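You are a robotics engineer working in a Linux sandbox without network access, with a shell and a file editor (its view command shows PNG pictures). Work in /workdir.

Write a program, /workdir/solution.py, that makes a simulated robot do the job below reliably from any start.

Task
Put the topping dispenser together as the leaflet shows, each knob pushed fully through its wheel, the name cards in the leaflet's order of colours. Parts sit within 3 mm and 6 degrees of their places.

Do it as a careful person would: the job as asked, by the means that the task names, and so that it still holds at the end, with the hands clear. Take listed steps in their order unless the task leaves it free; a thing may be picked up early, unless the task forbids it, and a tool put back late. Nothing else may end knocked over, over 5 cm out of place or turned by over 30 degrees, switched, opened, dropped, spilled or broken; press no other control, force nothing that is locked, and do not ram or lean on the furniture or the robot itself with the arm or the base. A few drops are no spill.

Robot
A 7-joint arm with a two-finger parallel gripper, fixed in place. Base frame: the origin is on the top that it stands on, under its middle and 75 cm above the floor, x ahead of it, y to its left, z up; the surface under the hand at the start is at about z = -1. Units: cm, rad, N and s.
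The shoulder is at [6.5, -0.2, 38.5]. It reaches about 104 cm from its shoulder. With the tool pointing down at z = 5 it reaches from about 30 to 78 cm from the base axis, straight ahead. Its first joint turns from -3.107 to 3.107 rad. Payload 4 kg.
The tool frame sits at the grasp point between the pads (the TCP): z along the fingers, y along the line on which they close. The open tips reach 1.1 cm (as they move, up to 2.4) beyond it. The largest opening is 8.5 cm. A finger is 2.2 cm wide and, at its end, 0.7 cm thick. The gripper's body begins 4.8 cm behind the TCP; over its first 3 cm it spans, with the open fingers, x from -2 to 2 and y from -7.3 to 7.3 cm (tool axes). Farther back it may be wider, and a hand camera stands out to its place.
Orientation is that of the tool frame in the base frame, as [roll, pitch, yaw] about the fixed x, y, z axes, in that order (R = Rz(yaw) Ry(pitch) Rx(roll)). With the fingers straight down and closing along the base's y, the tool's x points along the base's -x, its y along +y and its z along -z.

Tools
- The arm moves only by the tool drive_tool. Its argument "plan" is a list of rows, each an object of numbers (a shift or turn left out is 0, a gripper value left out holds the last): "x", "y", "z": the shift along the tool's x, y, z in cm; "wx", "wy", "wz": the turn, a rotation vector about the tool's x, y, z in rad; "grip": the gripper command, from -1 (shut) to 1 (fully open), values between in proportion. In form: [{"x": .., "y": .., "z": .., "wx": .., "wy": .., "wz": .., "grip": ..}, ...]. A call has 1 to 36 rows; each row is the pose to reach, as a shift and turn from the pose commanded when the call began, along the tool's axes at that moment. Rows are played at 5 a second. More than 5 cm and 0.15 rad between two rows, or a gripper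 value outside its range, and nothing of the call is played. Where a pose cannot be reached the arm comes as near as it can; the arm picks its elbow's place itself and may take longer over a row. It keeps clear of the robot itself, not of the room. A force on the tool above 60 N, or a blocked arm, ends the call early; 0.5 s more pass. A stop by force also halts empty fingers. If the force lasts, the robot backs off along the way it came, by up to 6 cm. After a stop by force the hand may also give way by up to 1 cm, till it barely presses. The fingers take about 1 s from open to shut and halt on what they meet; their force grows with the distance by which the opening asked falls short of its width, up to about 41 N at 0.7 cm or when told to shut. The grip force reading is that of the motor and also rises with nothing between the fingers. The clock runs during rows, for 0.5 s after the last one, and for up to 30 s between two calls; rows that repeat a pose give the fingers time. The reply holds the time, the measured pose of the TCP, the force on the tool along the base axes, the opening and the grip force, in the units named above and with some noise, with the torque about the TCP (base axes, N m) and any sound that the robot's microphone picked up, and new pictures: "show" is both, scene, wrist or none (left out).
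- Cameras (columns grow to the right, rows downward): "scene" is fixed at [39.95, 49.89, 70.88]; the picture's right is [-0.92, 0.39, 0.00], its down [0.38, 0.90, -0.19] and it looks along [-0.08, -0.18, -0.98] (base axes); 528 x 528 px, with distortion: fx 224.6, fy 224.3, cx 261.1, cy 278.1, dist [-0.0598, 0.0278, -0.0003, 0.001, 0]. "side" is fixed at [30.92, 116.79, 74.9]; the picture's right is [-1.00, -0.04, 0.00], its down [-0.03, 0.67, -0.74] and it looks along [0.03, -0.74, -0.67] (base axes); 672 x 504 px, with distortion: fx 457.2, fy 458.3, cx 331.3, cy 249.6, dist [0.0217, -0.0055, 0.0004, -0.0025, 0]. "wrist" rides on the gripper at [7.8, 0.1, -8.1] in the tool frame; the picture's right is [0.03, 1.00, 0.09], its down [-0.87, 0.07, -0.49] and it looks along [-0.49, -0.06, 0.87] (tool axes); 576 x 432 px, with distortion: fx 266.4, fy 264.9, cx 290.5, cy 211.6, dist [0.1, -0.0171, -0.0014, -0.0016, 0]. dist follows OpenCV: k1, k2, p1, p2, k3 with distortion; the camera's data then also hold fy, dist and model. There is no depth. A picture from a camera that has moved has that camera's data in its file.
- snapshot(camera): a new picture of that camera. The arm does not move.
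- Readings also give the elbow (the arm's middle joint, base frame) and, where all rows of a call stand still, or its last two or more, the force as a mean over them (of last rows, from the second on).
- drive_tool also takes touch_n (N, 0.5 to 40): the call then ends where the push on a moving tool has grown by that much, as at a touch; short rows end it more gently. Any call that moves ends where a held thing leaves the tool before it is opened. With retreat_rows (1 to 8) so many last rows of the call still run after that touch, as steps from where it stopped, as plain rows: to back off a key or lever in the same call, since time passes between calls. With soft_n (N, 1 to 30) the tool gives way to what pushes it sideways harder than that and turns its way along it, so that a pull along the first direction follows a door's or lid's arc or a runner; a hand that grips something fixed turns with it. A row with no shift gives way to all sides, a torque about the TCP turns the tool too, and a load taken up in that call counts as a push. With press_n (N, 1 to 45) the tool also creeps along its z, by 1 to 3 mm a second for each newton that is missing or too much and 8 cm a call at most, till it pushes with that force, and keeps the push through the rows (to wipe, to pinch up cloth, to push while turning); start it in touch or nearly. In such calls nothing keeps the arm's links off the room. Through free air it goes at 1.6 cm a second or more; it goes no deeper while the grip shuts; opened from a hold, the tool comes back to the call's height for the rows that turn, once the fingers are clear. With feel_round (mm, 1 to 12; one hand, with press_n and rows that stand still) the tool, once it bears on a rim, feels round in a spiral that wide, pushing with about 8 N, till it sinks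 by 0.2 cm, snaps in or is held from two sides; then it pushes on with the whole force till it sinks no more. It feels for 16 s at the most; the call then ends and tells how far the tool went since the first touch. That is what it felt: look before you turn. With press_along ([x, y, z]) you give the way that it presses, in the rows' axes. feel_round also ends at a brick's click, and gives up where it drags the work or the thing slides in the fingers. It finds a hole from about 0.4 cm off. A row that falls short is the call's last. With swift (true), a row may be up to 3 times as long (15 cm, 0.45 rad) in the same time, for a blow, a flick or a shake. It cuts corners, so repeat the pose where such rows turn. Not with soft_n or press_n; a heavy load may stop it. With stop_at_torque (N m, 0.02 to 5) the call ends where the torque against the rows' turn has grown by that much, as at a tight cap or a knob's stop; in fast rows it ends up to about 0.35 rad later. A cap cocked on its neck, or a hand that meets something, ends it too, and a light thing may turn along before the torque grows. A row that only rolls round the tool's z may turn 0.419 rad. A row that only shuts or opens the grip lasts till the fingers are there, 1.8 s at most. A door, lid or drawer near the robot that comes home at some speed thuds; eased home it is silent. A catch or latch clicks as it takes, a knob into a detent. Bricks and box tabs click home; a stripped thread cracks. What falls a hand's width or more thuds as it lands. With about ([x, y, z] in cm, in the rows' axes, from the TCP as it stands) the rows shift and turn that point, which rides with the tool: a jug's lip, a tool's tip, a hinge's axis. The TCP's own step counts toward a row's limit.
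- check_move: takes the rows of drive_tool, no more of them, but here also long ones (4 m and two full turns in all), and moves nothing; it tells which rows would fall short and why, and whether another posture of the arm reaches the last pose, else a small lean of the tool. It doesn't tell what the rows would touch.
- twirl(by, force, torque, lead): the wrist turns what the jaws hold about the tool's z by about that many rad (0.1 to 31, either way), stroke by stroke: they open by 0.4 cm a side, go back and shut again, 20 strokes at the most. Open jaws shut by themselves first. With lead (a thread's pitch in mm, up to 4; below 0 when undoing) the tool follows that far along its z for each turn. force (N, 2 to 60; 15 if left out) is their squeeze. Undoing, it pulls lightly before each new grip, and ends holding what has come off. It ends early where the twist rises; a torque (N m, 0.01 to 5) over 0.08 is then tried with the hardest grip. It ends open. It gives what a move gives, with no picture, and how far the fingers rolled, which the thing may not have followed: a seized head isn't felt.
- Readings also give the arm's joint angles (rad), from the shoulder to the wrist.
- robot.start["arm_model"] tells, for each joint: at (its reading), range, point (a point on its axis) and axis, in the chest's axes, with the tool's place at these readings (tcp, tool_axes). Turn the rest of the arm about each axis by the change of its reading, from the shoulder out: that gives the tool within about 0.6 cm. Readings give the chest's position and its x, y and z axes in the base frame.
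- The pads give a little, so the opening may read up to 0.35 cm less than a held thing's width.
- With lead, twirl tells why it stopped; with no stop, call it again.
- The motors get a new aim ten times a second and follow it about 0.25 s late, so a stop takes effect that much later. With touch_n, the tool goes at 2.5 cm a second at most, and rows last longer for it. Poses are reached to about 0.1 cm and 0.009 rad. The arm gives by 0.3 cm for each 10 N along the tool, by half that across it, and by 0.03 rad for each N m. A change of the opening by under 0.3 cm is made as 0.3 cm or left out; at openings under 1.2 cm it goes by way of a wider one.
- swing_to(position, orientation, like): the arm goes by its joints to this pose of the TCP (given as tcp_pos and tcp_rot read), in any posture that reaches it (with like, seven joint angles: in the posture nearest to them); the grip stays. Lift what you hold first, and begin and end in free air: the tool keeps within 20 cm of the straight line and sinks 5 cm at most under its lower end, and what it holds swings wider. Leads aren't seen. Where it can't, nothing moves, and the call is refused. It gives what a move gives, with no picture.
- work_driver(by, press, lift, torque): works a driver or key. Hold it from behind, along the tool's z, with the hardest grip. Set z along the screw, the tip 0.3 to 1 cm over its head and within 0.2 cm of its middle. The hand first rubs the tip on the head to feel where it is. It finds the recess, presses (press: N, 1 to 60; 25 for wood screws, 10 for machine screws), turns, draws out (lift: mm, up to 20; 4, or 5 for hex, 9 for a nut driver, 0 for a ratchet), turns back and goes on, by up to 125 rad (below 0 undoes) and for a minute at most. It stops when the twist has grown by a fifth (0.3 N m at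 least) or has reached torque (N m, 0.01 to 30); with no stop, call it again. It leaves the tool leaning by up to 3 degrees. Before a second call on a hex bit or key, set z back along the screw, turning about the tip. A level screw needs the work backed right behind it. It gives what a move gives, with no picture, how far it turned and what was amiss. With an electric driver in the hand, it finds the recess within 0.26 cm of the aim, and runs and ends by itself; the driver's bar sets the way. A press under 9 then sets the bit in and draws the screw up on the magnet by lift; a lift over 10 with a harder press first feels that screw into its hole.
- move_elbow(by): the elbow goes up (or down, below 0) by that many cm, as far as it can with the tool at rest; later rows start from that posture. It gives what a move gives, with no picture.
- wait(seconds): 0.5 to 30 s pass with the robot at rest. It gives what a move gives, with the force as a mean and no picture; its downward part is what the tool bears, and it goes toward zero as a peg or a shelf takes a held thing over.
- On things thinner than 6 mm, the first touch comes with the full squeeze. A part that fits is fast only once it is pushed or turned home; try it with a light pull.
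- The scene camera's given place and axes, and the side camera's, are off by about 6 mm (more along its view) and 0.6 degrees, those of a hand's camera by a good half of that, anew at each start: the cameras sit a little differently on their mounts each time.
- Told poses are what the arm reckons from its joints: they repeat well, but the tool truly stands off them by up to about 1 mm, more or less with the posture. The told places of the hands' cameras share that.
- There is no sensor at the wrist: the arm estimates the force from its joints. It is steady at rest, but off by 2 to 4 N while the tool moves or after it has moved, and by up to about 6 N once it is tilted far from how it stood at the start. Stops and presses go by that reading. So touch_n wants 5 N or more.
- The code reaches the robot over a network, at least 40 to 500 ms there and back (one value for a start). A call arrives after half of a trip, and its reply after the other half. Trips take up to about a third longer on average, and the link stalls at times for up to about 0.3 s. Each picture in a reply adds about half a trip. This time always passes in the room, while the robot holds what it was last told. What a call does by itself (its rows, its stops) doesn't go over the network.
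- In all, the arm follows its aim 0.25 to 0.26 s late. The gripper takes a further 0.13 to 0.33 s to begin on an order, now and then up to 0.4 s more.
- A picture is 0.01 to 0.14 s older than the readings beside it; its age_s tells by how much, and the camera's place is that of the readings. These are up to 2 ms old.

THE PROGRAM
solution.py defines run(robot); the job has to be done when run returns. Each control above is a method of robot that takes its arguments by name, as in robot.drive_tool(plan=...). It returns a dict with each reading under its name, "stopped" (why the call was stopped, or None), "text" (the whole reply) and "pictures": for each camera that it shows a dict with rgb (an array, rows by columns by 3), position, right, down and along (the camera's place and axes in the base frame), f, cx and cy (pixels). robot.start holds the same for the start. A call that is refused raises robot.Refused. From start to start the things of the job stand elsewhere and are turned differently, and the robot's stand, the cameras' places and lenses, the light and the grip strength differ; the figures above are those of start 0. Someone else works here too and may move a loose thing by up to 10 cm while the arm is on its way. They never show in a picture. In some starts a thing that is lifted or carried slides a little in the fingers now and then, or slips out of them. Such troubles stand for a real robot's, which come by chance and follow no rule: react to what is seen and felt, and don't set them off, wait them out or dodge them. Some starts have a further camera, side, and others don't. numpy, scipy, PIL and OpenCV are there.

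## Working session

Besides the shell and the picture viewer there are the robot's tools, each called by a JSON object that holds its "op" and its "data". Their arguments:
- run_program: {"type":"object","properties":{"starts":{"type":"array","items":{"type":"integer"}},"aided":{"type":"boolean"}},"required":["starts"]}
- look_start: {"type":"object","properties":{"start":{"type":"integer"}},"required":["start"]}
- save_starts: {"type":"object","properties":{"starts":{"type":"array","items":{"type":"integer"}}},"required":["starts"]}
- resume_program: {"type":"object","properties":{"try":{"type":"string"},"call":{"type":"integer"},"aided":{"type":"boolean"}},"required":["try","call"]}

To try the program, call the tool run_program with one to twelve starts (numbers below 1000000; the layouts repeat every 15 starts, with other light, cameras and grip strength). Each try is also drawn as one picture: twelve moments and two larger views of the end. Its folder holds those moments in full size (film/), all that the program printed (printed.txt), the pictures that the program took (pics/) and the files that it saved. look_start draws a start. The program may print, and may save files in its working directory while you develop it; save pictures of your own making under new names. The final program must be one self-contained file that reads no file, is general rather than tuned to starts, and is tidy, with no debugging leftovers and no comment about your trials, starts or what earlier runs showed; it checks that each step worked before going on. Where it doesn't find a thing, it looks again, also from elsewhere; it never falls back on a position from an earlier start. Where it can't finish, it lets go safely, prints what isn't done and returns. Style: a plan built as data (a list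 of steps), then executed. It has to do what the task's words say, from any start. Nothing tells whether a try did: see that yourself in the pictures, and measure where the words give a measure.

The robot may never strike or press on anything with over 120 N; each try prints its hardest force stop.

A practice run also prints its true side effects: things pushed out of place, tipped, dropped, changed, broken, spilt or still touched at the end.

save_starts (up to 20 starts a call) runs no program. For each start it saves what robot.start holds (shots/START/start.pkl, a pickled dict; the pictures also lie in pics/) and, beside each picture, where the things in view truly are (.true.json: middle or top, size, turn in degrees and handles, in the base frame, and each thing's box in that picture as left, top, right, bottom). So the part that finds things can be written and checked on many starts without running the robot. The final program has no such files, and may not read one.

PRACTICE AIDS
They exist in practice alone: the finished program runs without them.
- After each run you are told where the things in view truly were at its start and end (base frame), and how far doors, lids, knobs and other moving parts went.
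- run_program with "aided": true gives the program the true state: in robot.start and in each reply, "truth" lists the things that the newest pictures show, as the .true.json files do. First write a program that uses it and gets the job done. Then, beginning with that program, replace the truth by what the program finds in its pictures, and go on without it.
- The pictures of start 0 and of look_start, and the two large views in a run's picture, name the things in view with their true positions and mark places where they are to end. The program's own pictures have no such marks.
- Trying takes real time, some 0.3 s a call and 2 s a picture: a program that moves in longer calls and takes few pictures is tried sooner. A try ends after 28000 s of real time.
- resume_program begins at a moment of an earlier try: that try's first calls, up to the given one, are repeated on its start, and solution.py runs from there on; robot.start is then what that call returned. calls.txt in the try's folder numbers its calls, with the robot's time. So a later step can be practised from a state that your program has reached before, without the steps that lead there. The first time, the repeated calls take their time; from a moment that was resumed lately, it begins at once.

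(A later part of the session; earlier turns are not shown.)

```bash
cd /workdir; ls; wc -l src/*.py; ls dev; ls -d runs/* 2>/dev/null | tail -20
```

```text
dev
pics
runs
shots
solution.py
src
start0
v
   105 src/a_base.py
   122 src/b_shape.py
   122 src/c_parts.py
   423 src/d_view.py
   162 src/e_arm.py
   177 src/f_kinds.py
   301 src/g_bench.py
   151 src/h_hand.py
   235 src/i_survey.py
   163 src/j_choice.py
   438 src/k_job.py
    79 src/l_run.py
  2478 total
__pycache__
ag.py
ba.py
cases.py
creep.py
drop.py
drv.py
dry.py
dryc.py
dryk.py
dryr.py
dryt.py
e1.py
e2.py
e3.py
e4.py
e5.py
e6.py
e7.py
ed.py
full.py
geo.py
harness.py
hb.py
kin.py
kx.py
l2.py
l3.py
l4.py
l5.py
l6.py
l7.py
lg.sh
lib.py
ln.sh
loc.py
lv.py
m1.py
m2.py
m3.py
m4.py
mk.py
mock.py
mont.py
mv.py
pfit.py
remap.py
res.py
routes.py
sb.py
slides.py
slips.py
sup.py
t1.py
t10.py
t11.py
t12.py
t13.py
t14.py
t15.py
t2.py
t20.py
t21.py
t22.py
t23.py
t24.py
t3.py
t30.py
t31.py
t32.py
t33.py
t34.py
t35.py
t36.py
t37.py
t38.py
t39.py
t4.py
t40.py
t41.py
t42.py
t43.py
t44.py
t45.py
t46.py
t47.py
t48.py
t49.py
t5.py
t6.py
t7.py
t8.py
t9.py
top.py
topv.py
tr.py
x007.npy
runs/041_start7
runs/041_start8
runs/042_start41
runs/042_start42
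runs/042_start45
runs/042_start46
runs/042_start49
runs/042_start50
runs/042_start51
runs/042_start52
runs/043_start52
runs/044_start38
runs/044_start45
runs/044_start46
runs/044_start50
runs/044_start51
runs/044_start52
runs/044_start53
runs/044_start54
runs/044_start55
```

```bash
cd /workdir; cat src/k_job.py
```

```text
# ----------------------------------------------------------------------------------------------
# Fitting one part
# ----------------------------------------------------------------------------------------------

@dataclass(frozen=True)
class Step:
    kind: Kind
    bay: int = None  # without a bay, the parts of the kind are only laid within reach
    needs: tuple = ()  # the kinds that have to be in its bay before it

    def __str__(self):
        return self.kind.name + {None: "s within reach", -1: " (left)", 0: " (middle)", 1: " (right)"}[self.bay]


PROBES = [(0.3, 0), (0.9, 0), (0, 0), (-0.8, 0), (0.6, 1), (0.6, -1), (1.6, 0), (-0.4, 1), (-0.4, -1), (-1.5, 0)]
STROKES = np.tile([1, 1, 0, -1, -1, 0], 4) / 3, np.tile([1, 2, 3, 2, 1, 0, -1, -2, -3, -2, -1, 0], 2) / 3  # short, full
NEARLY_HOME = 1.1  # from there on, a finger beside a knob's collar would meet the chute
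FROM_THE_FRONT = [(0, 1, -0.8), (1, 1, -0.8), (-1, 1, -0.8)]
FROM_ABOVE = [(0.7, 0.1, -1), (-0.7, 0.1, -1), (0, 0.1, -1)]


def shortfalls(kind):
    """How a part may stand off its seat: offsets, each with its spread in cm and degrees. The first is none."""
    out, hole = kind.outward, shift(y=KNOB_SHOULDER)
    offsets = [(frame(short * out), cm, degrees) for short, cm, degrees in ((0, 0.08, 1), (0.4, 0.25, 4), (0.9, 0.3, 5))]
    if kind.pushes:
        offsets += [(frame(short * out), 0.4, 2) for short in np.arange(1.7, 8.5, 0.9)]
    if kind is KNOB:
        offsets += [(hole @ turn(X, droop * DEG) @ inverse(hole) @ frame(short * out), 0.3, 4)
                    for short in np.arange(1.6, 5.3, 0.7) for droop in (0, 12, 24)]
    return offsets


class Fitter:
    def __init__(self, hand):
        self.hand, self.arm, self.bench = hand, hand.arm, hand.bench
        self.origins = {}  # where parts lay before they were taken

    def advance(self, step):
        """Does the next thing that a step needs. True once it is seen to be done."""
        if step.bay is None:
            return self.free_up(step.kind)
        part = self.bench.fitted(step.kind, step.bay) or self.adopt(step)
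        if part is None:
            self.fetch(step)
        elif not self.inspect(step, part):
            self.bench.parts.remove(part)
            raise Trouble("it doesn't show in its place")
        elif self.bench.seated(part):
            return True
        elif step.kind.twist:
            self.push_on(step, part)
        elif step.kind.pushes:
            self.push_home(step, part)
        else:
            self.release(part)
            raise Trouble("it doesn't sit in its place")
        return False

    def adopt(self, step):
        """Takes a loose part as put in, if it lies so that a push will bring it home."""
        for part in self.bench.loose(step.kind) if step.kind.pushes else ():
            seat = self.bench.seat(step.kind, step.bay)
            x, y, z, _, _, yaw = difference(seat, part.place @ nearest_twin(step.kind, part.place, seat))
            if abs(x) < 0.8 and -8 < y < 1 and abs(z) < 0.7 and abs(yaw) < 8 * DEG:
                self.bench.parts.remove(part)
                self.bench.add(part, step.bay)
                return part
        return None

    def fetch(self, step):
        """Takes a part and puts it in, or lays it down so that it can be."""
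        if step.kind is CATCHER:  # in the hand it will hide the stand
            stand = self.bench.stand
            self.see_stand([self.hand.look_at(stand.middle, 24, along(stand.pose[:3, :3] @ FROM_THE_FRONT[0]))])
        loose, target = self.bench.loose(step.kind), self.target(step)
        if not loose:
            raise Trouble("it wasn't found")
        in_the_way = [part for part in loose if part.corners[:, 2].min() > self.bench.table + 5]
        chooser = Chooser(self.bench, in_the_way or loose)
        transfer = (chooser.transfer(target) or chooser.unblock(target)
                    or chooser.detour(lambda part: Chooser(self.bench, [part]).transfer(target), step.kind.rests))
        if transfer is None:
            raise Trouble("no grasp brings it there", chooser.parts[0].middle)
        self.take(transfer)
        if not transfer.target.final:
            return self.lay_down(transfer.target.pose @ transfer.twin)
        self.put_in(step, transfer)

    def put_in(self, step, transfer):
        self.bring(step, transfer.twin, transfer.grasp)
        (self.work_in if step.kind.twist else self.insert)(step, transfer.twin)
        self.let_go(step)
        if step.kind.pushes:
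            self.push_home(step, transfer.part)

    def free_up(self, kind):
        """Lays down elsewhere a part that the arm couldn't reach past the hoppers. True if there is none."""
        def reachable(part):
            return Chooser(self.bench.built_up(), [part]).transfer(Target(part.place, 0.3 * Z))

        for part in self.bench.loose(kind):
            transfer = not reachable(part) and Chooser(self.bench, [part]).detour(reachable, kind.rests[:1])
            if transfer:
                self.take(transfer)
                self.lay_down(transfer.target.pose @ transfer.twin)
                return False
        return True

    def look_into(self, step, spot):
        """Sees whether a small part that was lost at a spot near its place has stayed in it, or part way in."""
        bench, kind = self.bench, step.kind
        if step.bay in BAYS and kind is not CATCHER and bench.missing(kind) and not bench.fitted(kind, step.bay):
            part = Part(kind, bench.seat(kind, step.bay))
            bench.add(part, step.bay)
            with contextlib.suppress(Trouble):
                if math.dist(spot[:2], part.middle[:2]) < 12 and self.inspect(step, part):
                    return
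            bench.parts.remove(part)

    def target(self, step):
        seat = self.bench.seat(step.kind, step.bay)
        return Target(seat @ frame(step.kind.short), seat[:3, :3] @ step.kind.way_in, twist=step.kind.twist)

    def tool_for(self, step, twin, standoff=None):
        """The tool pose that has the held part at its target, or free of its host by a standoff."""
        target = self.target(step)
        offset = 0 if standoff is None else target.offset(standoff)
        return moved(target.pose @ twin @ inverse(self.hand.held.pose), offset)

    @staticmethod
    def release(part):
        part.ride(None)
        part.bay = None

    # Seeing

    def see_held(self, view):
        """Finds how the held part sits between the fingers: much as before, or slid down and swung round."""
        def belief(aside, down, degrees):
            return Belief(part, (aside, 0.03, down), (0.4, degrees, 0.4), pads)

        part, before, others = self.hand.held, self.hand.held.pose, self.bench.parts
        sinking = unit(-view.riders[0].pose[2, :3] * (1, 0, 1))
        pads = frame(1.3 * Z, np.c_[np.cross(Y, sinking), Y, sinking])
        slid, guesses = belief(0.1, 0.3, 10), []
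        outcomes = [(refit([view], belief(0.08, 0.015, 2), others, 10), part.pose)]
        if outcomes[0][0] < 0.6 or apart(inverse(before), inverse(part.pose))[0] > 0.08:
            for swing, slide in itertools.product(range(-24, 25, 6), (0.1, 0.7)):
                part.pose = pads @ shift(z=slide) @ turn(Y, swing * DEG) @ inverse(pads) @ before
                guesses.append((seek([view], belief(0.2, 0.3, 3), others, 24), part.pose))
            for _, part.pose in ranked(guesses)[:4]:
                seek([view], belief(0.1, 0.15, 2), others, 10)
                outcomes.append((fit([(view, part)], [slid], others) - 0.06, part.pose))
        agreement, part.pose = ranked(outcomes)[0]
        if agreement < 0.3:
            part.pose = before
            raise Trouble("it can't be made out between the fingers")
        return agreement

    def see_stand(self, views):
        bench, stand, before = self.bench, self.bench.stand, self.bench.stand.pose
        stand.pose = frame((*before[:2, 3], bench.table)) @ turn(Z, heading(before))
        agreement = refit(views, Belief(stand, (0.2, 0.2, 0.01), (0.05, 0.05, 0.7)), bench.parts)
        if agreement < 0.35:
            stand.pose = before
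            if sum(len(Outline(view, stand, bench.parts).points) for view in views) > 100:
                raise Trouble("the stand isn't where it was", stand.middle)
        return agreement

    def see_host(self, views, step):
        """Finds the stand, and the part on it that takes the step's."""
        agreement, host = self.see_stand(views), self.bench.host(step.kind, step.bay)
        if host is not self.bench.stand:
            self.bench.snug(host)
            belief = Belief(host, (0.1, 0.1, 0.01), (0.15, 0.15, 1.5))
            agreement = refit(views, belief, self.bench.parts, 8)
            if agreement < self.bench.SURE:
                host.pose = belief.pose
        return agreement

    def see_both(self, step):
        view = self.hand.look()
        self.see_held(view)
        return self.see_host([view], step)

    def see_wheel(self, views, wheel):
        """How well a fitted wheel shows, and how far it has spun on its axle."""
        outcomes = []
        for spin in range(-24, 25, 12):
            self.bench.reseat(wheel, (0, 0, 0, 0, spin * DEG, 0))
            outcomes.append((refit(views, Belief(wheel, (0.02, 0.1, 0.02), (0.5, 5, 0.5)), self.bench.parts), wheel.pose))
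        agreement, wheel.pose = ranked(outcomes)[0]
        return agreement, wrapped(self.bench.off_seat(wheel)[4], 60 * DEG)

    def see_knob_and_chute(self, step):
        """Follows the held knob and its chute as they yield to a push.

        Returns how far the knob is short of its seat, by how many degrees the chute leans back,
        and by how many the knob points above the chute's axle.
        """
        bench, view, knob = self.bench, self.hand.look(), self.hand.held
        chute = bench.host(KNOB, step.bay)
        with contextlib.suppress(Trouble):
            self.see_stand([view])
        bench.reseat(chute, 0.7 * bench.off_seat(chute))
        for belief in (Belief(chute, (0.1, 0.1, 0.03), (3, 0.5, 1.5), chute.pose @ shift(0, 2.8, SPIGOT)),
                       Belief(knob, (0.1, 0.005, 0.1), (2, 0.3, 1), shift(z=1.8))):
            if refit([view], belief, bench.parts) < 0.35:
                belief.thing.pose = belief.pose
        inside = inverse(bench.seat(KNOB, step.bay)) @ knob.place
        return -inside[1, 3], -bench.off_seat(chute)[3] / DEG, inside[2, 1] / DEG

    def measure(self, step, part, views):
        """How well a part that was put in shows, at its seat or on its way there."""
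        bench, outcomes = self.bench, []
        self.see_host(views, step)
        spin = self.see_wheel(views, part)[1] if part.kind is WHEEL else bench.off_seat(part)[4] * (part.kind is KNOB)
        for k, (offset, cm, degrees) in enumerate(shortfalls(step.kind)):
            bench.reseat(part, difference(np.eye(4), offset @ turn(Y, spin)))
            belief = Belief(part, (cm, cm, cm / 2), degrees, part.pose @ frame(part.shape.middle))
            outcomes.append((refit(views, belief, bench.parts) - 0.04 * bool(k), part.pose))
        agreement, part.pose = ranked(outcomes)[0]
        return agreement

    def inspect(self, step, part):
        """Looks at a part that was put in, from two sides at least. False if it doesn't show at all."""
        views, poses, start = [self.hand.look()], [self.arm.pose], part.pose
        for direction in FROM_ABOVE if step.kind is KNOB else FROM_THE_FRONT:
            part.pose = start
            views.append(self.hand.look_at(part.middle, 22, unlike(poses, self.bench.stand.pose[:3, :3] @ direction)))
            poses.append(self.arm.pose)
            seen = self.measure(step, part, views) > 0.4
            if seen and self.bench.seated(part):
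                break
        return seen

    # Taking and letting go

    def grip(self, part, grasp):
        arm, hand, bench = self.arm, self.hand, self.bench
        arm.set_opening(grasp.opening)
        planned = part.place @ grasp.pose
        hand.go(backed(planned))
        agreement = bench.settle(part, [hand.look()], 0.015)
        tool = part.place @ grasp.pose
        cm, rad = apart(planned, tool)
        bench.parts.remove(part)
        if agreement < bench.SURE or cm > 0.7 or rad > 0.15:
            raise Trouble("it isn't where it was", part.middle)
        if arm.follow([backed(tool, HOVER - 1.5), tool], touch_n=9):
            arm.close_on(grasp.width, part.kind.squeeze)
        if not arm.holding:
            self.withdraw(grasp.opening)
            raise Trouble("the fingers didn't close on it")
        part.pose, hand.held = inverse(nudged(grasp.pose, difference(tool, arm.pose) * (1, 0, 1, 0, 1, 0))), part

    def take(self, transfer):
        self.grip(transfer.part, transfer.grasp)
        if transfer.part.kind in (CATCHER, *ON_TRAY):
            self.origins = {transfer.part: [Target(self.arm.pose @ transfer.part.pose, 0.3 * Z, final=False)]}
        self.arm.follow([moved(self.arm.aim, LIFT * Z)], 0.8, rest=1)
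        self.see_held(self.hand.look())

    def withdraw(self, opening):
        self.arm.set_opening(opening)
        self.arm.follow([backed(self.arm.aim, cm) for cm in (1, 2.5, HOVER)], 2.5, rest=1)

    def let_go(self, step=None):
        """Leaves the held part where it is: on the table, or as the part of a step."""
        part, self.hand.held = self.hand.held, None
        part.pose, part.on = self.arm.pose @ part.pose, None
        self.bench.add(part, step and step.bay)
        self.withdraw(self.arm.opening + 0.35 if step and step.kind.twist else release_opening(self.arm.opening))

    def lay_down(self, pose):
        tool = pose @ inverse(self.hand.held.pose)
        self.hand.go(moved(tool, STANDOFF * Z))
        with contextlib.suppress(Trouble):
            self.see_held(self.hand.look())
        tool = pose @ inverse(self.hand.held.pose)
        self.arm.follow([moved(tool, 1.7 * Z), tool], 0.4, touch_n=8)
        self.let_go()

    def put_aside(self):
        """Puts the held part back, or on a free place of the table; failing that, down where it is."""
        part, room = self.hand.held, self.bench.room()
        here = Part(part.kind, self.arm.pose @ part.pose)
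        places = (table_places(self.bench, here, rest) for rest in (*part.kind.rests, here.pose))
        for target in itertools.chain(self.origins.get(part, ()), *places):
            for twin in sorted(part.kind.twins, key=lambda twin: tilt(target.pose @ twin @ inverse(part.pose))):
                tool, offset = target.pose @ twin @ inverse(part.pose), target.offset(STANDOFF)
                if effort(tool, offset) < math.inf and crowding(tool, offset, self.arm.opening + 0.7, room) < math.inf:
                    return self.lay_down(target.pose @ twin)
        self.arm.follow([moved(self.arm.pose, (self.bench.table - self.hand.lowest(self.arm.pose)) * Z)], 0.4, touch_n=6)
        self.let_go()

    # Putting in

    def bring(self, step, twin, grasp):
        """Carries the held part to just before its place, and lines it up there by sight."""
        def checked(standoff):
            tool = self.tool_for(step, twin, standoff)
            if effort(tool, 0) == math.inf or self.bench.room().hand_gap(tool, arm.opening) < -0.1 \
                    or difference(grasp.pose, inverse(hand.held.pose))[2] < -step.kind.slack:
                raise Trouble("it has slid too far in the fingers")
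            return tool

        hand, arm = self.hand, self.arm
        hand.go(checked(STANDOFF), lambda: self.see_stand([hand.look()]))
        for _ in range(3):
            self.see_both(step)
            tool = checked(step.kind.standoff)
            cm, rad = apart(arm.pose, tool)
            if cm < 0.15 and rad < 0.02:
                break
            if not arm.follow([self.tool_for(step, twin, STANDOFF), tool], rest=1, touch_n=9):
                arm.follow([self.tool_for(step, twin, STANDOFF)], rest=1)
            arm.sync()

    def insert(self, step, twin):
        """Leads the part in; where it meets a rim, it looks again and tries a little to one side."""
        arm, inward = self.arm, -unit(self.target(step).way_out)
        aside = unit(np.cross(inward, arm.pose[:3, 0]))
        for probe in 1.3 * step.kind.play * np.array(PROBES) @ (np.cross(inward, aside), aside):
            entry, end = (moved(self.tool_for(step, twin, standoff), probe) for standoff in (0.4, None))
            arm.follow([entry], 1, rest=1)
            arm.follow([end], 0.2, touch_n=8)
            if apart(arm.pose, end)[0] < 0.3:
                return
            arm.follow([entry, self.tool_for(step, twin, step.kind.standoff)], 0.5, rest=1)
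            arm.sync()
            self.see_both(step)
        raise Trouble("it didn't go in")

    def work_in(self, step, twin):
        """Sets a knob's tip into the hole, sees that the chute hasn't given way to it, and drives it home."""
        for _ in range(3):
            before = self.target(step).pose
            self.arm.follow([self.tool_for(step, twin, -0.45)], 0.15, rest=1)
            if self.see_both(step) > self.bench.SURE and apart(before, self.target(step).pose)[0] < 0.2:
                return self.drive(step, twin, NEARLY_HOME)
            self.arm.follow([self.tool_for(step, twin, 0.8)], 0.15, rest=1)
            self.see_both(step)
            self.arm.follow([self.tool_for(step, twin, 0.5)], rest=1)
        raise Trouble("its tip didn't find the hole")

    def drive(self, step, twin, until):
        """Pushes a knob through its tight holes till it is short of its seat by until.

        It is turned to and fro so that a light push is enough; the arm's give tells the push. It bears down by as
        much as keeps the chute from tipping, and the hand dips by as much as the knob then yields between the pads.
        At the very end the hand leans away, to keep off the chute.
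        """
        def tool(angle, depth, dip, down=0.05):
            return (bench.stand.pose @ seat @ shift(0, depth + KNOB_HEAD, -down) @ turn(X, -dip * DEG)
                    @ shift(y=-KNOB_HEAD) @ turn(Y, angle) @ grasp)

        def reached():
            return difference(bench.stand.pose @ seat, arm.pose @ inverse(grasp))[1]

        def free(angle):
            pose = tool(angle, -1, 0)
            return strain(joints_for(pose)) < math.inf and room.hand_gap(pose, arm.opening) > 0

        arm, bench, room, grasp = self.arm, self.bench, self.bench.room(), twin @ inverse(self.hand.held.pose)
        seat = inverse(bench.stand.pose) @ bench.seat(KNOB, step.bay)
        ends = [[0, *itertools.takewhile(free, np.linspace(0, side * KNOB.twist, 12)[1:])][-1] for side in (-1, 1)]
        short, give, dip, sag, bearing, stalls = -reached(), 0.0, 0.0, 0.5 if until else 2.5, 0.0, 0
        while stalls < 9 and reached() < 0.8:
            depth, strokes = reached(), STROKES[int(short > 0.3 or stalls % 2)]
            gives = np.linspace(give, min(give + 0.35, 0.6 + 0.02 * stalls), len(strokes))
            dips = np.linspace(dip, np.interp(short, (0.2, 0.33), (-2, sag)), len(strokes))
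            angles = np.interp(strokes, (-1, 0, 1), (ends[0], 0, ends[1]))
            arm.follow(map(tool, angles, depth + gives, dips, bearing + 0.35 * gives), rest=1)
            gain = reached() - depth
            give, dip = max(gives[-1] - gain, 0), dips[-1]
            short, lean, kink = self.see_knob_and_chute(step)
            if short < until - 0.05 or short < 0.12 + 0.02 * stalls and gain < 0.1 and give > 0.4:
                break
            stalls += gain < 0.05
            sag = clamp(sag + 0.5 * (kink - 1.5), 0, 8)
            bearing = clamp(bearing + 0.04 * (lean - 1) - 0.06 * (gain < 0.05 and lean < 0.6), -0.2 * (gain < 0.05), 0.35)
            if lean > 5 or gain < 0.05 and not stalls % 3:
                give = max(give - 0.35, 0)
        self.line_up_wheel(step, functools.partial(tool, depth=reached() + 0.1 * (not until), dip=min(dip, 1)), ends, 4 * (not until))

    def line_up_wheel(self, step, tool, ends, tries):
        """Turns the held knob till two vanes of its wheel stand equally high again."""
        wheel, angle = self.bench.fitted(WHEEL, step.bay), 0.0
        for _ in range(tries):
            self.arm.follow([tool(angle)], 0.2, rest=1)
            view = self.hand.look()
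            with contextlib.suppress(Trouble):
                self.see_host([view], step)
            agreement, off = self.see_wheel([view], wheel)
            if agreement < self.bench.SURE or abs(off) < 2.5 * DEG:
                break
            angle = clamp(angle - off, *ends)
        self.arm.follow([tool(angle - clamp(angle, -4 * DEG, 4 * DEG))])

    def push_on(self, step, knob):
        """Takes hold of a knob that is part way in and drives it further. One that hangs by its tip is set in anew."""
        bench, seat, spin = self.bench, self.bench.seat(KNOB, step.bay), self.bench.off_seat(knob)[4]
        x, short, z = apply(inverse(knob.place) @ seat, KNOB_SHOULDER * Y) - KNOB_SHOULDER * Y
        hanging = math.hypot(x, z) > 0.5 or short > 4.6
        grasps, until = (KNOB.grasps, NEARLY_HOME) if hanging or short > 2 else (KNOB.last_grasps, 0)
        knob.pose = knob.pose @ frame(np.array([x, 0, z]) * (not hanging)) @ turn(Y, -spin)
        self.release(knob)
        transfer = Chooser(bench.without([bench.host(KNOB, step.bay)]), [knob], grasps).transfer(self.target(step))
        if transfer is None:
            bench.parts.remove(knob)
            raise Trouble("it can't be driven further")
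        opening = clamp(transfer.grasp.width + short, transfer.grasp.width + 0.4, transfer.grasp.opening)
        self.grip(knob, replace(transfer.grasp, opening=opening))
        if hanging:
            self.arm.follow([self.arm.aim @ knob.pose @ shift(y=short - 7.2) @ inverse(knob.pose)], 0.25, rest=1)
            return self.put_in(step, transfer)
        self.arm.follow([seat @ shift(y=-short) @ transfer.twin @ inverse(knob.pose)], 0.2, rest=1)
        self.drive(step, transfer.twin, until)
        self.let_go(step)

    def push_home(self, step, part):
        """Pushes a part the rest of the way with the shut fingers."""
        arm, room, seat = self.arm, self.bench.room(part), self.bench.seat(step.kind, step.bay)
        arm.set_opening(0)
        back = seat[:3, 1] * (min(step.kind.short[1], self.bench.off_seat(part)[1]) - 1.0)
        poke = min(step.kind.pushes, key=lambda poke: effort(seat @ poke, back) + crowding(seat @ poke, back, 0, room)
                   + 0.05 * np.abs(joints_for(seat @ poke) - arm.joints).max())
        self.hand.go(backed(moved(seat @ poke, back), 3))
        self.see_stand([self.hand.look()])
        seat = self.bench.seat(step.kind, step.bay)
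        arm.follow([moved(seat @ poke, back)], touch_n=9)
        arm.follow([seat @ shift(y=0.08) @ poke], 0.25, touch_n=9)
        self.bench.reseat(part, difference(seat, arm.pose @ inverse(poke)) * (0, 1, 0, 0, 0, 0))
        clear = moved(arm.pose, -seat[:3, 1])
        arm.follow([clear, backed(clear, 5)], 2.5, rest=1)
```

```bash
cd /workdir; cat src/h_hand.py src/i_survey.py src/l_run.py; cat dev/mk.py
```

```text
# ----------------------------------------------------------------------------------------------
# The hand: where it may go, and what its camera sees
# ----------------------------------------------------------------------------------------------

SIGHT = rotation(-15 * DEG * Y) @ Z  # between the fingertips and the top of the picture, in the tool frame
LEANS = [np.eye(4)] + [turn(rotation(Z * way * DEG) @ X, lean * DEG)
                       for lean in (15, 30, 45) for way in range(0, 360, 45)]
ATTITUDES = both(turns(Z, 16), [POINTING_DOWN @ lean for lean in LEANS])


def within_reach(pose):
    """The pose, drawn in or pushed out as far as the arm needs."""
    out = pose[:3, 3] - WRIST_TO_TCP * pose[:3, 2] - SHOULDER
    radius = math.hypot(*out[:2])
    least, most = (math.sqrt(max(stretch ** 2 - out[2] ** 2, 16.0 ** 2)) for stretch in (27.0, 72.0))
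    return moved(pose, out * (1, 1, 0) * (clamp(radius, least, most) / radius - 1))


class Hand:
    ROOMY, SAG = 1.5, 1.4

    def __init__(self, robot, bench):
        self.arm, self.bench, self.camera = Arm(robot), bench, Camera()
        self.mount = inverse(self.arm.pose) @ told_pose(robot.start["pictures"]["wrist"])
        self.held = None

    def gap(self, pose, room, sag=0.0):
        """The room round the hand and what it holds, if that has slid down by sag."""
        gap, held = room.hand_gap(pose, self.arm.opening), self.held
        return gap if held is None else room.gap(moved(pose, -sag * Z) @ held.pose, held.kind.hull, gap)

    def roomy(self, pose, room):
        return self.gap(pose, room, self.SAG) > self.ROOMY - 0.2

    def lowest(self, pose):
        """The height of the lowest point of the hand and what it holds."""
        corners = [hand_shape(round(self.arm.opening, 1)).corners]
        if self.held is not None:
            corners.append(apply(self.held.pose, self.held.kind.hull.corners))
        return apply(pose, np.vstack(corners))[:, 2].min()

    def open_ways(self, pose, offsets, room):
        """The poses at some offsets that a straight way leads to, the roomy ways first."""
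        for need in np.unique(np.minimum(self.gap(pose, room), (self.ROOMY, 0.4)))[::-1] - 0.2:
            for end in (within_reach(moved(pose, offset)) for offset in offsets):
                if strain(joints_for(end)) < math.inf and all(self.gap(between, room) > need
                                                              for between in steps_between(pose, end, 2)):
                    yield end

    def exits(self, pose, height, room, count):
        """Up to count roomy poses at a height that are reached upwards, backwards, or slanting.

        What has just been picked up goes away from the table's edge as it rises.
        """
        rise = height - pose[2, 3]
        if rise < 1:
            return [pose]
        ways = np.vstack([Z, 0.3 * Z - pose[:3, 2], np.c_[polygon(0.45, 8), np.ones(8)]])
        if self.held and pose is self.arm.pose and self.lowest(pose) < self.bench.table + 4:
            ways = np.vstack([Z + self.bench.inland(pose[:3, 3]) / max(rise, 10), ways])
        ends = self.open_ways(pose, ways / ways[:, 2:] * rise, room)
        return list(itertools.islice((end for end in ends if self.roomy(end, room)), count))

    def crossing(self, start, joints, goal, bow):
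        """Poses on the way to a goal. The joints move evenly, but what is held goes in a line or a bow if it can."""
        arc = [pose for pose, _ in sweep(start, joints, goal)]
        chord, shares = goal[:3, 3] - start[:3, 3], np.linspace(0, 1, len(arc) + 1)[1:, None]
        points = start[:3, 3] + shares * chord + 2 * bow * np.sqrt(shares * (1 - shares)) * unit(np.cross(Z, chord))
        line = [within_reach(frame(point, pose[:3, :3])) for point, pose in zip(points, arc)]
        postures = [joints_for(pose) for pose in line]
        smooth = max(map(strain, postures)) < math.inf and np.abs(np.diff([joints, *postures], axis=0)).max() < 1.5
        return (line if self.held and smooth and (not bow or self.bench.under(points)) else arc)[:-1] + [goal]

    def corners(self, start, goal, room):
        """The lowest clear way up, across and down between two poses: its first corner and its crossing."""
        now, least = self.arm.joints, min(self.ROOMY, self.gap(start, room), self.gap(goal, room))
        ways = itertools.product((0, 8, 13, 18, 22, 27, 32, 37, 44), (0, 5, -5, 10, -10) if self.held else (0,))
        exits = functools.cache(lambda z: [self.exits(pose, z, room, 1 + 2 * (z > 40)) for pose in (start, goal)])
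        for height, bow in sorted(ways, key=lambda way: max(way[0], goal[2, 3] * bool(way[1])) + 1.1 * abs(way[1])):
            for up, down in itertools.product(*exits(height)):
                across = self.crossing(up, now if up is start else now + wrapped(joints_for(up) - now), down, bow)
                if len(across) < 3:
                    clear = all(self.gap(pose, room) > least - 0.2 for pose in across)
                else:
                    clear = (min(map(self.lowest, across)) > self.bench.clutter_height(across) + 0.7
                             and all(self.roomy(pose, room) for pose in across))
                if clear:
                    return up, across
        return None

    def route(self, goal):
        """The next corner and the crossing of a clear way to a pose. Under an overhang it leads aside first."""
        room = self.bench.room()
        corners = self.corners(self.arm.pose, goal, room)
        if corners:
            return corners
        for aside in self.open_ways(self.arm.pose, np.c_[polygon(4.5, 8), np.zeros(8)], room):
            if self.corners(aside, goal, room):
                return aside, None
        raise Trouble("there is no clear way for the hand")

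    def go(self, goal, before_descent=None):
        arm = self.arm
        up, across = self.route(goal)
        while up is not arm.pose and arm.follow([up]):
            up, across = self.route(goal)
        arrived = up is arm.pose and arm.cross(across)
        if arrived and across[-1] is not goal:
            if before_descent:
                before_descent()
            high = [pose for pose in steps_between(across[-1], goal, 1) if self.lowest(pose) > self.bench.table + 13]
            arrived = arm.follow(high[-1:], 3) and arm.follow([goal], 3, 1, touch_n=15)
        if not arrived:
            raise Trouble(f"the arm didn't get there ({arm.stopped or 'out of reach'})")

    def look(self):
        picture = self.arm.robot.snapshot(camera="wrist")["pictures"]["wrist"]
        riders = [Body(finger_shape(round(self.arm.opening, 1)), told_pose(picture) @ inverse(self.mount))]
        if self.held is not None:
            self.held.on = riders[0]
            riders.append(self.held)
        return View(picture, self.camera, riders)

    def look_at(self, target, distance, dislike):
        """Looks at a point from the free pose that is least disliked."""
        room, now, options = self.bench.room(), self.arm.joints, []
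        for attitude in ATTITUDES:
            pose = moved(attitude, target - attitude[:3, :3] @ (self.mount[:3, 3] + distance * SIGHT))
            joints = joints_for(pose)
            if strain(joints) < math.inf:
                options.append((dislike(pose) + 0.3 * strain(joints) + 0.1 * np.abs(joints - now).max(), pose))
        for _, pose in sorted(options, key=lambda option: option[0]):
            if self.gap(pose, room) > self.ROOMY:
                self.go(pose)
                return self.look()
        raise Trouble("the camera can't be brought into place")


def along(direction):
    """Dislikes poses by how far their line of sight is from a direction."""
    return lambda pose: np.linalg.norm(pose[:3, :3] @ SIGHT - unit(np.array(direction, float)))


def unlike(earlier, direction=(0, 0, 0)):
    """Dislikes poses by how like they are to one of some earlier ones, and by how far they look off a direction."""
    def contrast(pose, other):
        change = pose - other
        return np.linalg.norm(change[2, :3]) + 0.5 * np.linalg.norm(change[:2, 0]) + np.linalg.norm(change[:2, 2])

    return lambda pose: 3 * along(direction)(pose) - min((contrast(pose, other) for other in earlier), default=0)

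# ----------------------------------------------------------------------------------------------
# Looking round for the things
# ----------------------------------------------------------------------------------------------

WORK_AREA = (-52, 60), (-42, 24)  # in the stand's frame
ON_TABLE, ON_TRAY = [TRAY, CATCHER, LID, CHUTE, WHEEL, HOPPER], [*CARDS.values(), KNOB]


def fallen(kind):
    """How a thing may lie that has been dropped or moved."""
    return dict(rests=kind.rests, slacks=[(0.05, 0), (0.4, 25 / kind.shape.radius)])


class Survey:
    def __init__(self, hand):
        self.hand, self.bench, self.views = hand, hand.bench, []
        self.doubts = []  # leads that a close look didn't bear out

    def take_stock(self):
        bench = self.bench
        bench.headroom = 29.0
        self.find_stand()
        self.overlook(33, 42, -Z)
        self.calibrate()
        if not self.insist(lambda: self.search([LEAFLET], lambda _: squares(bench.stand.pose, (-30, 66), (-6, 44), 14))):
            raise Trouble("the leaflet wasn't found")
        bench.headroom = 13.0
        self.circle_stand()
        self.calibrate()
        self.insist(lambda: self.search(ON_TABLE, self.anywhere))
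        bench.headroom = 0.0
        for tray in bench.of(TRAY):
            for direction in ((0, 0.6, -1), (0, -0.4, -1)):
                self.glance(tray.middle, 26, along(tray.pose[:3, :3] @ direction))
        for kind in ON_TRAY:
            for region in self.on_tray(kind):
                bench.search(kind, self.views, region, kind.count, 0.66)
        self.map_table()
        self.look_everywhere()

    def map_table(self):
        """Finds where the table is bare, but for the things of the job: there it shows even and in its tint."""
        bench = self.bench
        points = bench.tiles(*(np.array(WORK_AREA) + (-8, 8)), 2)
        seen, bare = np.zeros((2, len(points)))
        for view in self.views:
            sight, pixels = points - view.pose[:3, 3], view.project(points)
            open_to_view = view.shows(pixels) & (unit(sight)[:, 2] < -0.6)
            for offset in np.c_[polygon(1.2, 4), np.zeros(4)]:
                open_to_view &= view.expect(points + offset, bench.parts + view.riders)[1] == NOTHING
            seen += open_to_view
            bare += open_to_view & (sample(view.table_mask, pixels[None])[0] > 0)
        own = np.min([part.kind.hull.distance(apply(inverse(part.place), points)) for part in bench.parts
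                      if part.kind not in (ROBOT, LEAFLET)], 0) < 3
        free = own | (bare > 0.45 * seen)
        bench.spots, bench.foreign = points[free], points[~free]

    def look_again(self, spot):
        """Looks round a spot, and searches for whatever is missing or no longer where it was."""
        def near(kind):
            slide = 14 if kind.shape.radius > 10 else 6
            return self.perches(kind, spot, 20) + [squares(frame(spot), 12, 12, slide, **fallen(kind))]

        bench, spot = self.bench, np.array([*spot[:2], self.bench.table])
        self.views, self.doubts = [], []
        bench.headroom = 13.0
        for direction in ((0, 0, -1), (0.5, 0.3, -1), (-0.5, 0.3, -1), (0, -0.5, -1)):
            self.glance(spot, 34, along(bench.stand.pose[:3, :3] @ direction))
        for part in [part for part in bench.parts if part.kind in ON_TABLE + ON_TRAY and part.on is None]:
            others = [other for other in bench.parts if other is not part and other.kind is not TRAY]
            views = [view for view in self.views if view.share_seen(part.corners, others) > 0.9]
            if len(views) > 1 and bench.settle(part, views, 0.02) < bench.SURE:
                bench.parts.remove(part)
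        self.check_stand()
        self.track_down(near)
        bench.headroom = 0.0

    def look_everywhere(self):
        """Searches the whole table for what is missing. In the end a doubtful find is better than none."""
        self.bench.headroom = 13.0
        self.insist(lambda: self.track_down(lambda kind: self.perches(kind) + [self.anywhere(kind, **fallen(kind))]))
        for merit, part in ranked(self.doubts):
            if merit > 0.55 and self.bench.missing(part.kind) and not self.bench.overlaps(part):
                self.accept(part)
        self.bench.headroom = 0.0

    def check_stand(self):
        """Follows the stand, with all that is on it, if it has been moved."""
        bench, stand, before, everything = self.bench, self.bench.stand, self.bench.stand.pose, self.bench.parts
        views = [view for view in self.views if view.share_seen(stand.corners) > 0.6]
        if len(views) > 1 and bench.settle(stand, views, 0.01) < bench.SURE:
            bench.parts = [part for part in everything if stand not in (part, part.on)]
            found = bench.search(STAND, views, squares(before, 0, 0, 14, slacks=[(0.01, 0)]))
            stand.pose, bench.parts = found[0].pose if found else before, everything

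    def glance(self, target, distance, dislike):
        with contextlib.suppress(Trouble):
            self.views.append(self.hand.look_at(target, distance, dislike))

    def overlook(self, spacing, distance, direction):
        for spot in self.bench.tiles(*WORK_AREA, spacing):
            self.glance(spot, distance, along(self.bench.stand.pose[:3, :3] @ direction))

    def circle_stand(self):
        poses = []
        for bay in (0, 1, 1, 0, -1, -1):
            self.glance(apply(self.bench.stand.pose, (bay * 7, -2, 7)), 24, unlike(poses))
            poses.append(self.hand.arm.pose)

    def find_stand(self):
        """Sweeps high over the table till the stand shows."""
        bench, side = self.bench, math.copysign(1, self.hand.arm.pose[1, 3])
        region = squares(shift(34), 14, 42, 14, slacks=[(0.8, 0)])
        for bearing in (25, 60, -25, 0, -60, 90, -90):
            facing = frame(SHOULDER * (1, 1, 0)) @ turn(Z, side * bearing * DEG)
            self.hand.go(facing @ shift(46, 0, 40) @ turn(Z, side * 90 * DEG) @ turn(Y, -15 * DEG) @ POINTING_DOWN)
            self.views.append(self.hand.look())
            for stand in bench.search(STAND, self.views[-1:], region):
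                self.glance(stand.middle, 42, along(-Z))
                if bench.settle(stand, self.views[-1:], 0.8, STAND.lookalikes) > 0.6:
                    bench.stand = stand
                    return bench.level()
                bench.parts.remove(stand)
        raise Trouble("the stand wasn't found")

    def calibrate(self):
        """Finds the camera's error of mounting and the table's height from all views of the stand."""
        bench = self.bench
        beliefs = [Belief(bench.stand, 1.5, (0.02, 0.02, 3)), Belief(self.hand.camera, (0.3, 0.3, 0.6), 0.4)]
        for reaches in ((16, 12, 8, 5), (8, 4, 2.5, 2)):
            agreement = fit([(view, bench.stand) for view in self.views], beliefs, bench.parts, reaches)
        if agreement < bench.SURE:
            raise Trouble("the stand can't be made out")
        bench.level()

    def anywhere(self, kind, **how):
        return squares(self.bench.stand.pose, *WORK_AREA, 14 if kind.shape.radius > 10 else 7, **how)

    def on_tray(self, kind):
        y, z, slide = (-7, 2.25, 4.5) if kind is KNOB else (0, 0.45, 0.8)
        return [Region(apply(tray.pose, [(x, y, 0) for x in (-7.6, 0, 7.6)]), slide, [shift(z=z)], [tray])
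                for tray in self.bench.of(TRAY) if kind in ON_TRAY]

    def perches(self, kind, spot=SHOULDER, within=math.inf):
        """The regions near a spot where a thing may lie above the table: on the tray and on the stand."""
        stand, rests = self.bench.stand, [moved(rest, STAND_TOP * Z) for rest in kind.rests[:3]]
        top = Region(apply(stand.pose, np.outer(BAYS, PITCH * X)), 6, rests + [frame(CHUTE.seat)] * (kind is CHUTE),
                     [stand], fallen(kind)["slacks"])
        return [region for region in self.on_tray(kind) + [top] * (kind in STACK)
                if cdist([spot[:2]], region.spots[:, :2]).min() < within]

    def insist(self, search):
        """Takes more views from elsewhere till a search succeeds. False if it doesn't."""
        for direction in ((0.3, 0.4, -1), (-0.3, -0.3, -1)):
            if self.bench.missing(CATCHER) and np.mean([view.glare.mean() for view in self.views] or 0) > 0.06:
                self.look_from_afar(CATCHER)
            if search():
                return True
            self.overlook(25, 36, direction)
        return search()

    def look_from_afar(self, kind):
        """Searches the scene camera's picture for a white thing, which is lost in the glare of the hand's."""
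        bench, view = self.bench, View(self.hand.arm.robot.snapshot(camera="scene")["pictures"]["scene"], Camera())
        belief, known = Belief(view.camera, (0.6, 0.6, 1.2), 0.6), bench.without(bench.of(ROBOT)).parts
        for reaches in ((10, 8, 5, 4), (4, 2.5, 2)):
            fit([(view, part) for part in known], [belief], bench.parts, reaches)
        bench.search(kind, [view], self.anywhere(kind), least=0.55)

    def search(self, kinds, where):
        """Searches the views for things that lie as they usually do. True if none is missing then."""
        for kind in kinds:
            self.bench.search(kind, self.views, where(kind), self.bench.missing(kind))
        return not any(map(self.bench.missing, kinds))

    def track_down(self, where):
        """Follows up the likeliest places of the missing things. True if none is missing then."""
        bench = self.bench
        for kind in filter(bench.missing, ON_TABLE + ON_TRAY):
            enough = len(self.doubts) + 3
            for merit, part in bench.leads(kind, self.views, where(kind)):
                if not bench.missing(kind) or merit < 0.4 or len(self.doubts) == enough:
                    break
                if not bench.overlaps(part) and all(math.dist(part.middle, doubt.middle) > 3
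                                                    for _, doubt in self.doubts if doubt.kind is kind):
                    self.follow_up(merit, part)
        return not any(map(bench.missing, ON_TABLE + ON_TRAY))

    def follow_up(self, merit, part):
        """Takes a lead as found, after a close look from three sides unless it is beyond doubt."""
        kind, known = part.kind, len(self.views)
        if merit < 0.85:
            for direction in np.c_[polygon(0.6, 3), -np.ones(3)]:
                self.glance(part.middle, 28, along(direction))
            views = self.views[known:] + self.bench.best_views(self.views[:known], part.middle, 3, 2)
            regions = self.perches(kind, part.middle, 7) + [Region(part.middle[None], 4, **fallen(kind))]
            merit, part = (views and self.bench.leads(kind, views, regions, [part]) or [(0, part)])[0]
        if merit > 0.62 and not self.bench.overlaps(part):
            self.accept(part)
        else:
            self.doubts.append((merit, part))

    def accept(self, part):
        """Takes note of a part that was found. A card that lies flat is turned so that its light name is up."""
        def lightness(pose):
            face = 0.2 * np.sign(pose[2, 1]) * Y
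            return sum(sample(view.rgb, view.project(apply(pose, CARD_NAME + face))).mean() for view in views)

        self.bench.parts.append(part)
        if part.kind in CARDS.values():
            views = self.bench.best_views(self.views, part.middle, 3, 3)
            part.pose = max(part.pose, part.pose @ shift(z=3.4) @ turn(Y, math.pi),
                            key=lightness if abs(part.pose[2, 2]) < 0.94 else lambda pose: pose[2, 2])

    def read_colours(self):
        """The cards' colours in the leaflet's picture from above, from left to right."""
        def colour_at(x, y, half_width):
            patch = np.stack([*np.meshgrid(np.linspace(-half_width, half_width, 25) + x, np.linspace(-0.15, 0.15, 5) + y),
                              np.zeros((5, 25))], -1)
            return np.median(sample(view.rgb, view.project(apply(leaflet.pose @ LEAFLET_PAGE, patch))).mean(0), 0) + 1

        leaflet, = self.bench.of(LEAFLET)
        for direction, distance in (((0, 0.6, -1), 22), ((0.3, 0.4, -1), 19), ((-0.3, 0.9, -1), 25), ((0, 0.2, -1), 30)):
            self.glance(apply(leaflet.pose @ LEAFLET_PAGE, LEAFLET_STRIPS[1]), distance,
                        along(leaflet.pose[:3, :3] @ direction))
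            view = self.views[-1]
            self.bench.settle(leaflet, [view] + self.bench.best_views(self.views[:-1], leaflet.middle, 15, 2))
            grey = np.median([colour_at(x, y, 0.6) for x, y, _ in np.array(LEAFLET_STRIPS[:2]) + 2.8 * X], 0)
            hues = [hue(np.log(colour_at(x, y, 1.2) / grey)) for x, y, _ in LEAFLET_STRIPS]
            for order in itertools.permutations(CARD_COLOURS):
                if all(seen @ unit(hue(np.log(CARD_COLOURS[name]))) > max(0.75 * np.linalg.norm(seen), 0.04)
                       for seen, name in zip(hues, order)):
                    return order
        raise Trouble("the leaflet's order of colours can't be read")

# ----------------------------------------------------------------------------------------------
# The job
# ----------------------------------------------------------------------------------------------

TRIES = 12


def make_plan(colours, bays):
    """The leaflet's steps in its order; then the outer parts once more, to see that they still sit."""
    chutes, wheels, knobs, hoppers, lids = ([Step(kind, bay, STACK[:k]) for bay in bays(kind)]
                                            for k, kind in enumerate(STACK))
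    catcher, cards = Step(CATCHER, 0), [Step(CARDS[colour], bay) for bay, colour in zip(BAYS, colours)]
    return [catcher, Step(LID), *chutes, *wheels, *knobs, Step(HOPPER), *hoppers, *lids, *cards, catcher, *lids]


class Job:
    def __init__(self, robot):
        self.bench = Bench()
        self.hand = Hand(robot, self.bench)
        self.survey, self.fitter = Survey(self.hand), Fitter(self.hand)

    def carry_out(self, step):
        """Works at a step till it is seen to be done. Returns None, or why it isn't."""
        if not all(self.bench.fitted(kind, step.bay) for kind in step.needs):
            return "an earlier part is missing"
        troubles = ["it doesn't sit in its place"]
        for _ in range(TRIES):
            try:
                self.empty_hand()
                if self.fitter.advance(step):
                    return None
            except Trouble as trouble:
                troubles.append(str(trouble))
                self.recover(step, self.hand.arm.pose[:3, 3] if trouble.spot is None else trouble.spot)
                if troubles.count(str(trouble)) > (1 if self.bench.missing(step.kind) else 3):
                    break
                if step.needs and not self.bench.fitted(step.kind, step.bay) \
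                        and self.carry_out(Step(step.kind.host, step.bay)):
                    return "an earlier part has come off"
        return troubles[-1]

    def empty_hand(self):
        if self.hand.arm.holding:
            self.fitter.put_aside()
        elif self.hand.held:
            self.hand.arm.set_opening(self.hand.arm.opening + 1.2)
        self.hand.held = None

    def recover(self, step, spot):
        """Frees the hand and sees how things stand where the trouble was."""
        for _ in range(2):
            with contextlib.suppress(Trouble):
                self.empty_hand()
                self.fitter.look_into(step, spot)
                self.survey.look_again(spot)
                return self.survey.look_everywhere()

    def finish(self):
        """Leaves the hand empty and high above everything."""
        with contextlib.suppress(Trouble):
            self.empty_hand()
            pose = self.hand.arm.pose
            self.hand.go(within_reach(moved(pose, Z * max(36 - pose[2, 3], 0))))


def run(robot):
    job = Job(robot)
    try:
        job.survey.take_stock()
        plan = make_plan(job.survey.read_colours(), job.bench.far_bays_first)
    except Trouble as trouble:
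        plan = []
        print(f"Nothing is done: {trouble}.")
    reasons = {step: job.carry_out(step) for step in plan}
    job.finish()
    for step, reason in reasons.items():
        if reason:
            print(f"Not done: {step}: {reason}.")
"""mk.py [final] : self-contained solution, instrumented unless final"""
import sys,glob,re
src=''.join(open(f).read() for f in sorted(glob.glob('/workdir/src/*.py')))
def cut(f,name):
    s=open('/workdir/dev/'+f).read(); m=re.search(r'^(def|class) '+name+r'\b.*?(?=^\S)',s+'\nX',re.S|re.M) ; a=m.start(); b=re.search(r'^\S',s[a+1:].split('\n',1)[1]+'\nX',re.M).start()
    return s[a:s.index('\n',a)+1+b]
if 'final' not in sys.argv:
    src+='\nimport os,pickle,time,traceback\nnp.set_printoptions(precision=3,suppress=True,linewidth=170)\n'+cut('lib.py','Proxy')+''.join(cut('harness.py',n) for n in ('fmt','save_state','instrument'))+'''
_run=run
def run(robot):
  global r
  r=Proxy(robot); r.colours=None; instrument(r)
  try: _run(r)
  except Exception as e:
    r.say(traceback.format_exc()); print(repr(e))
'''
if 'drop' in sys.argv: src+=open('/workdir/dev/drop.py').read()
open('/workdir/solution.py','w').write(src)
```

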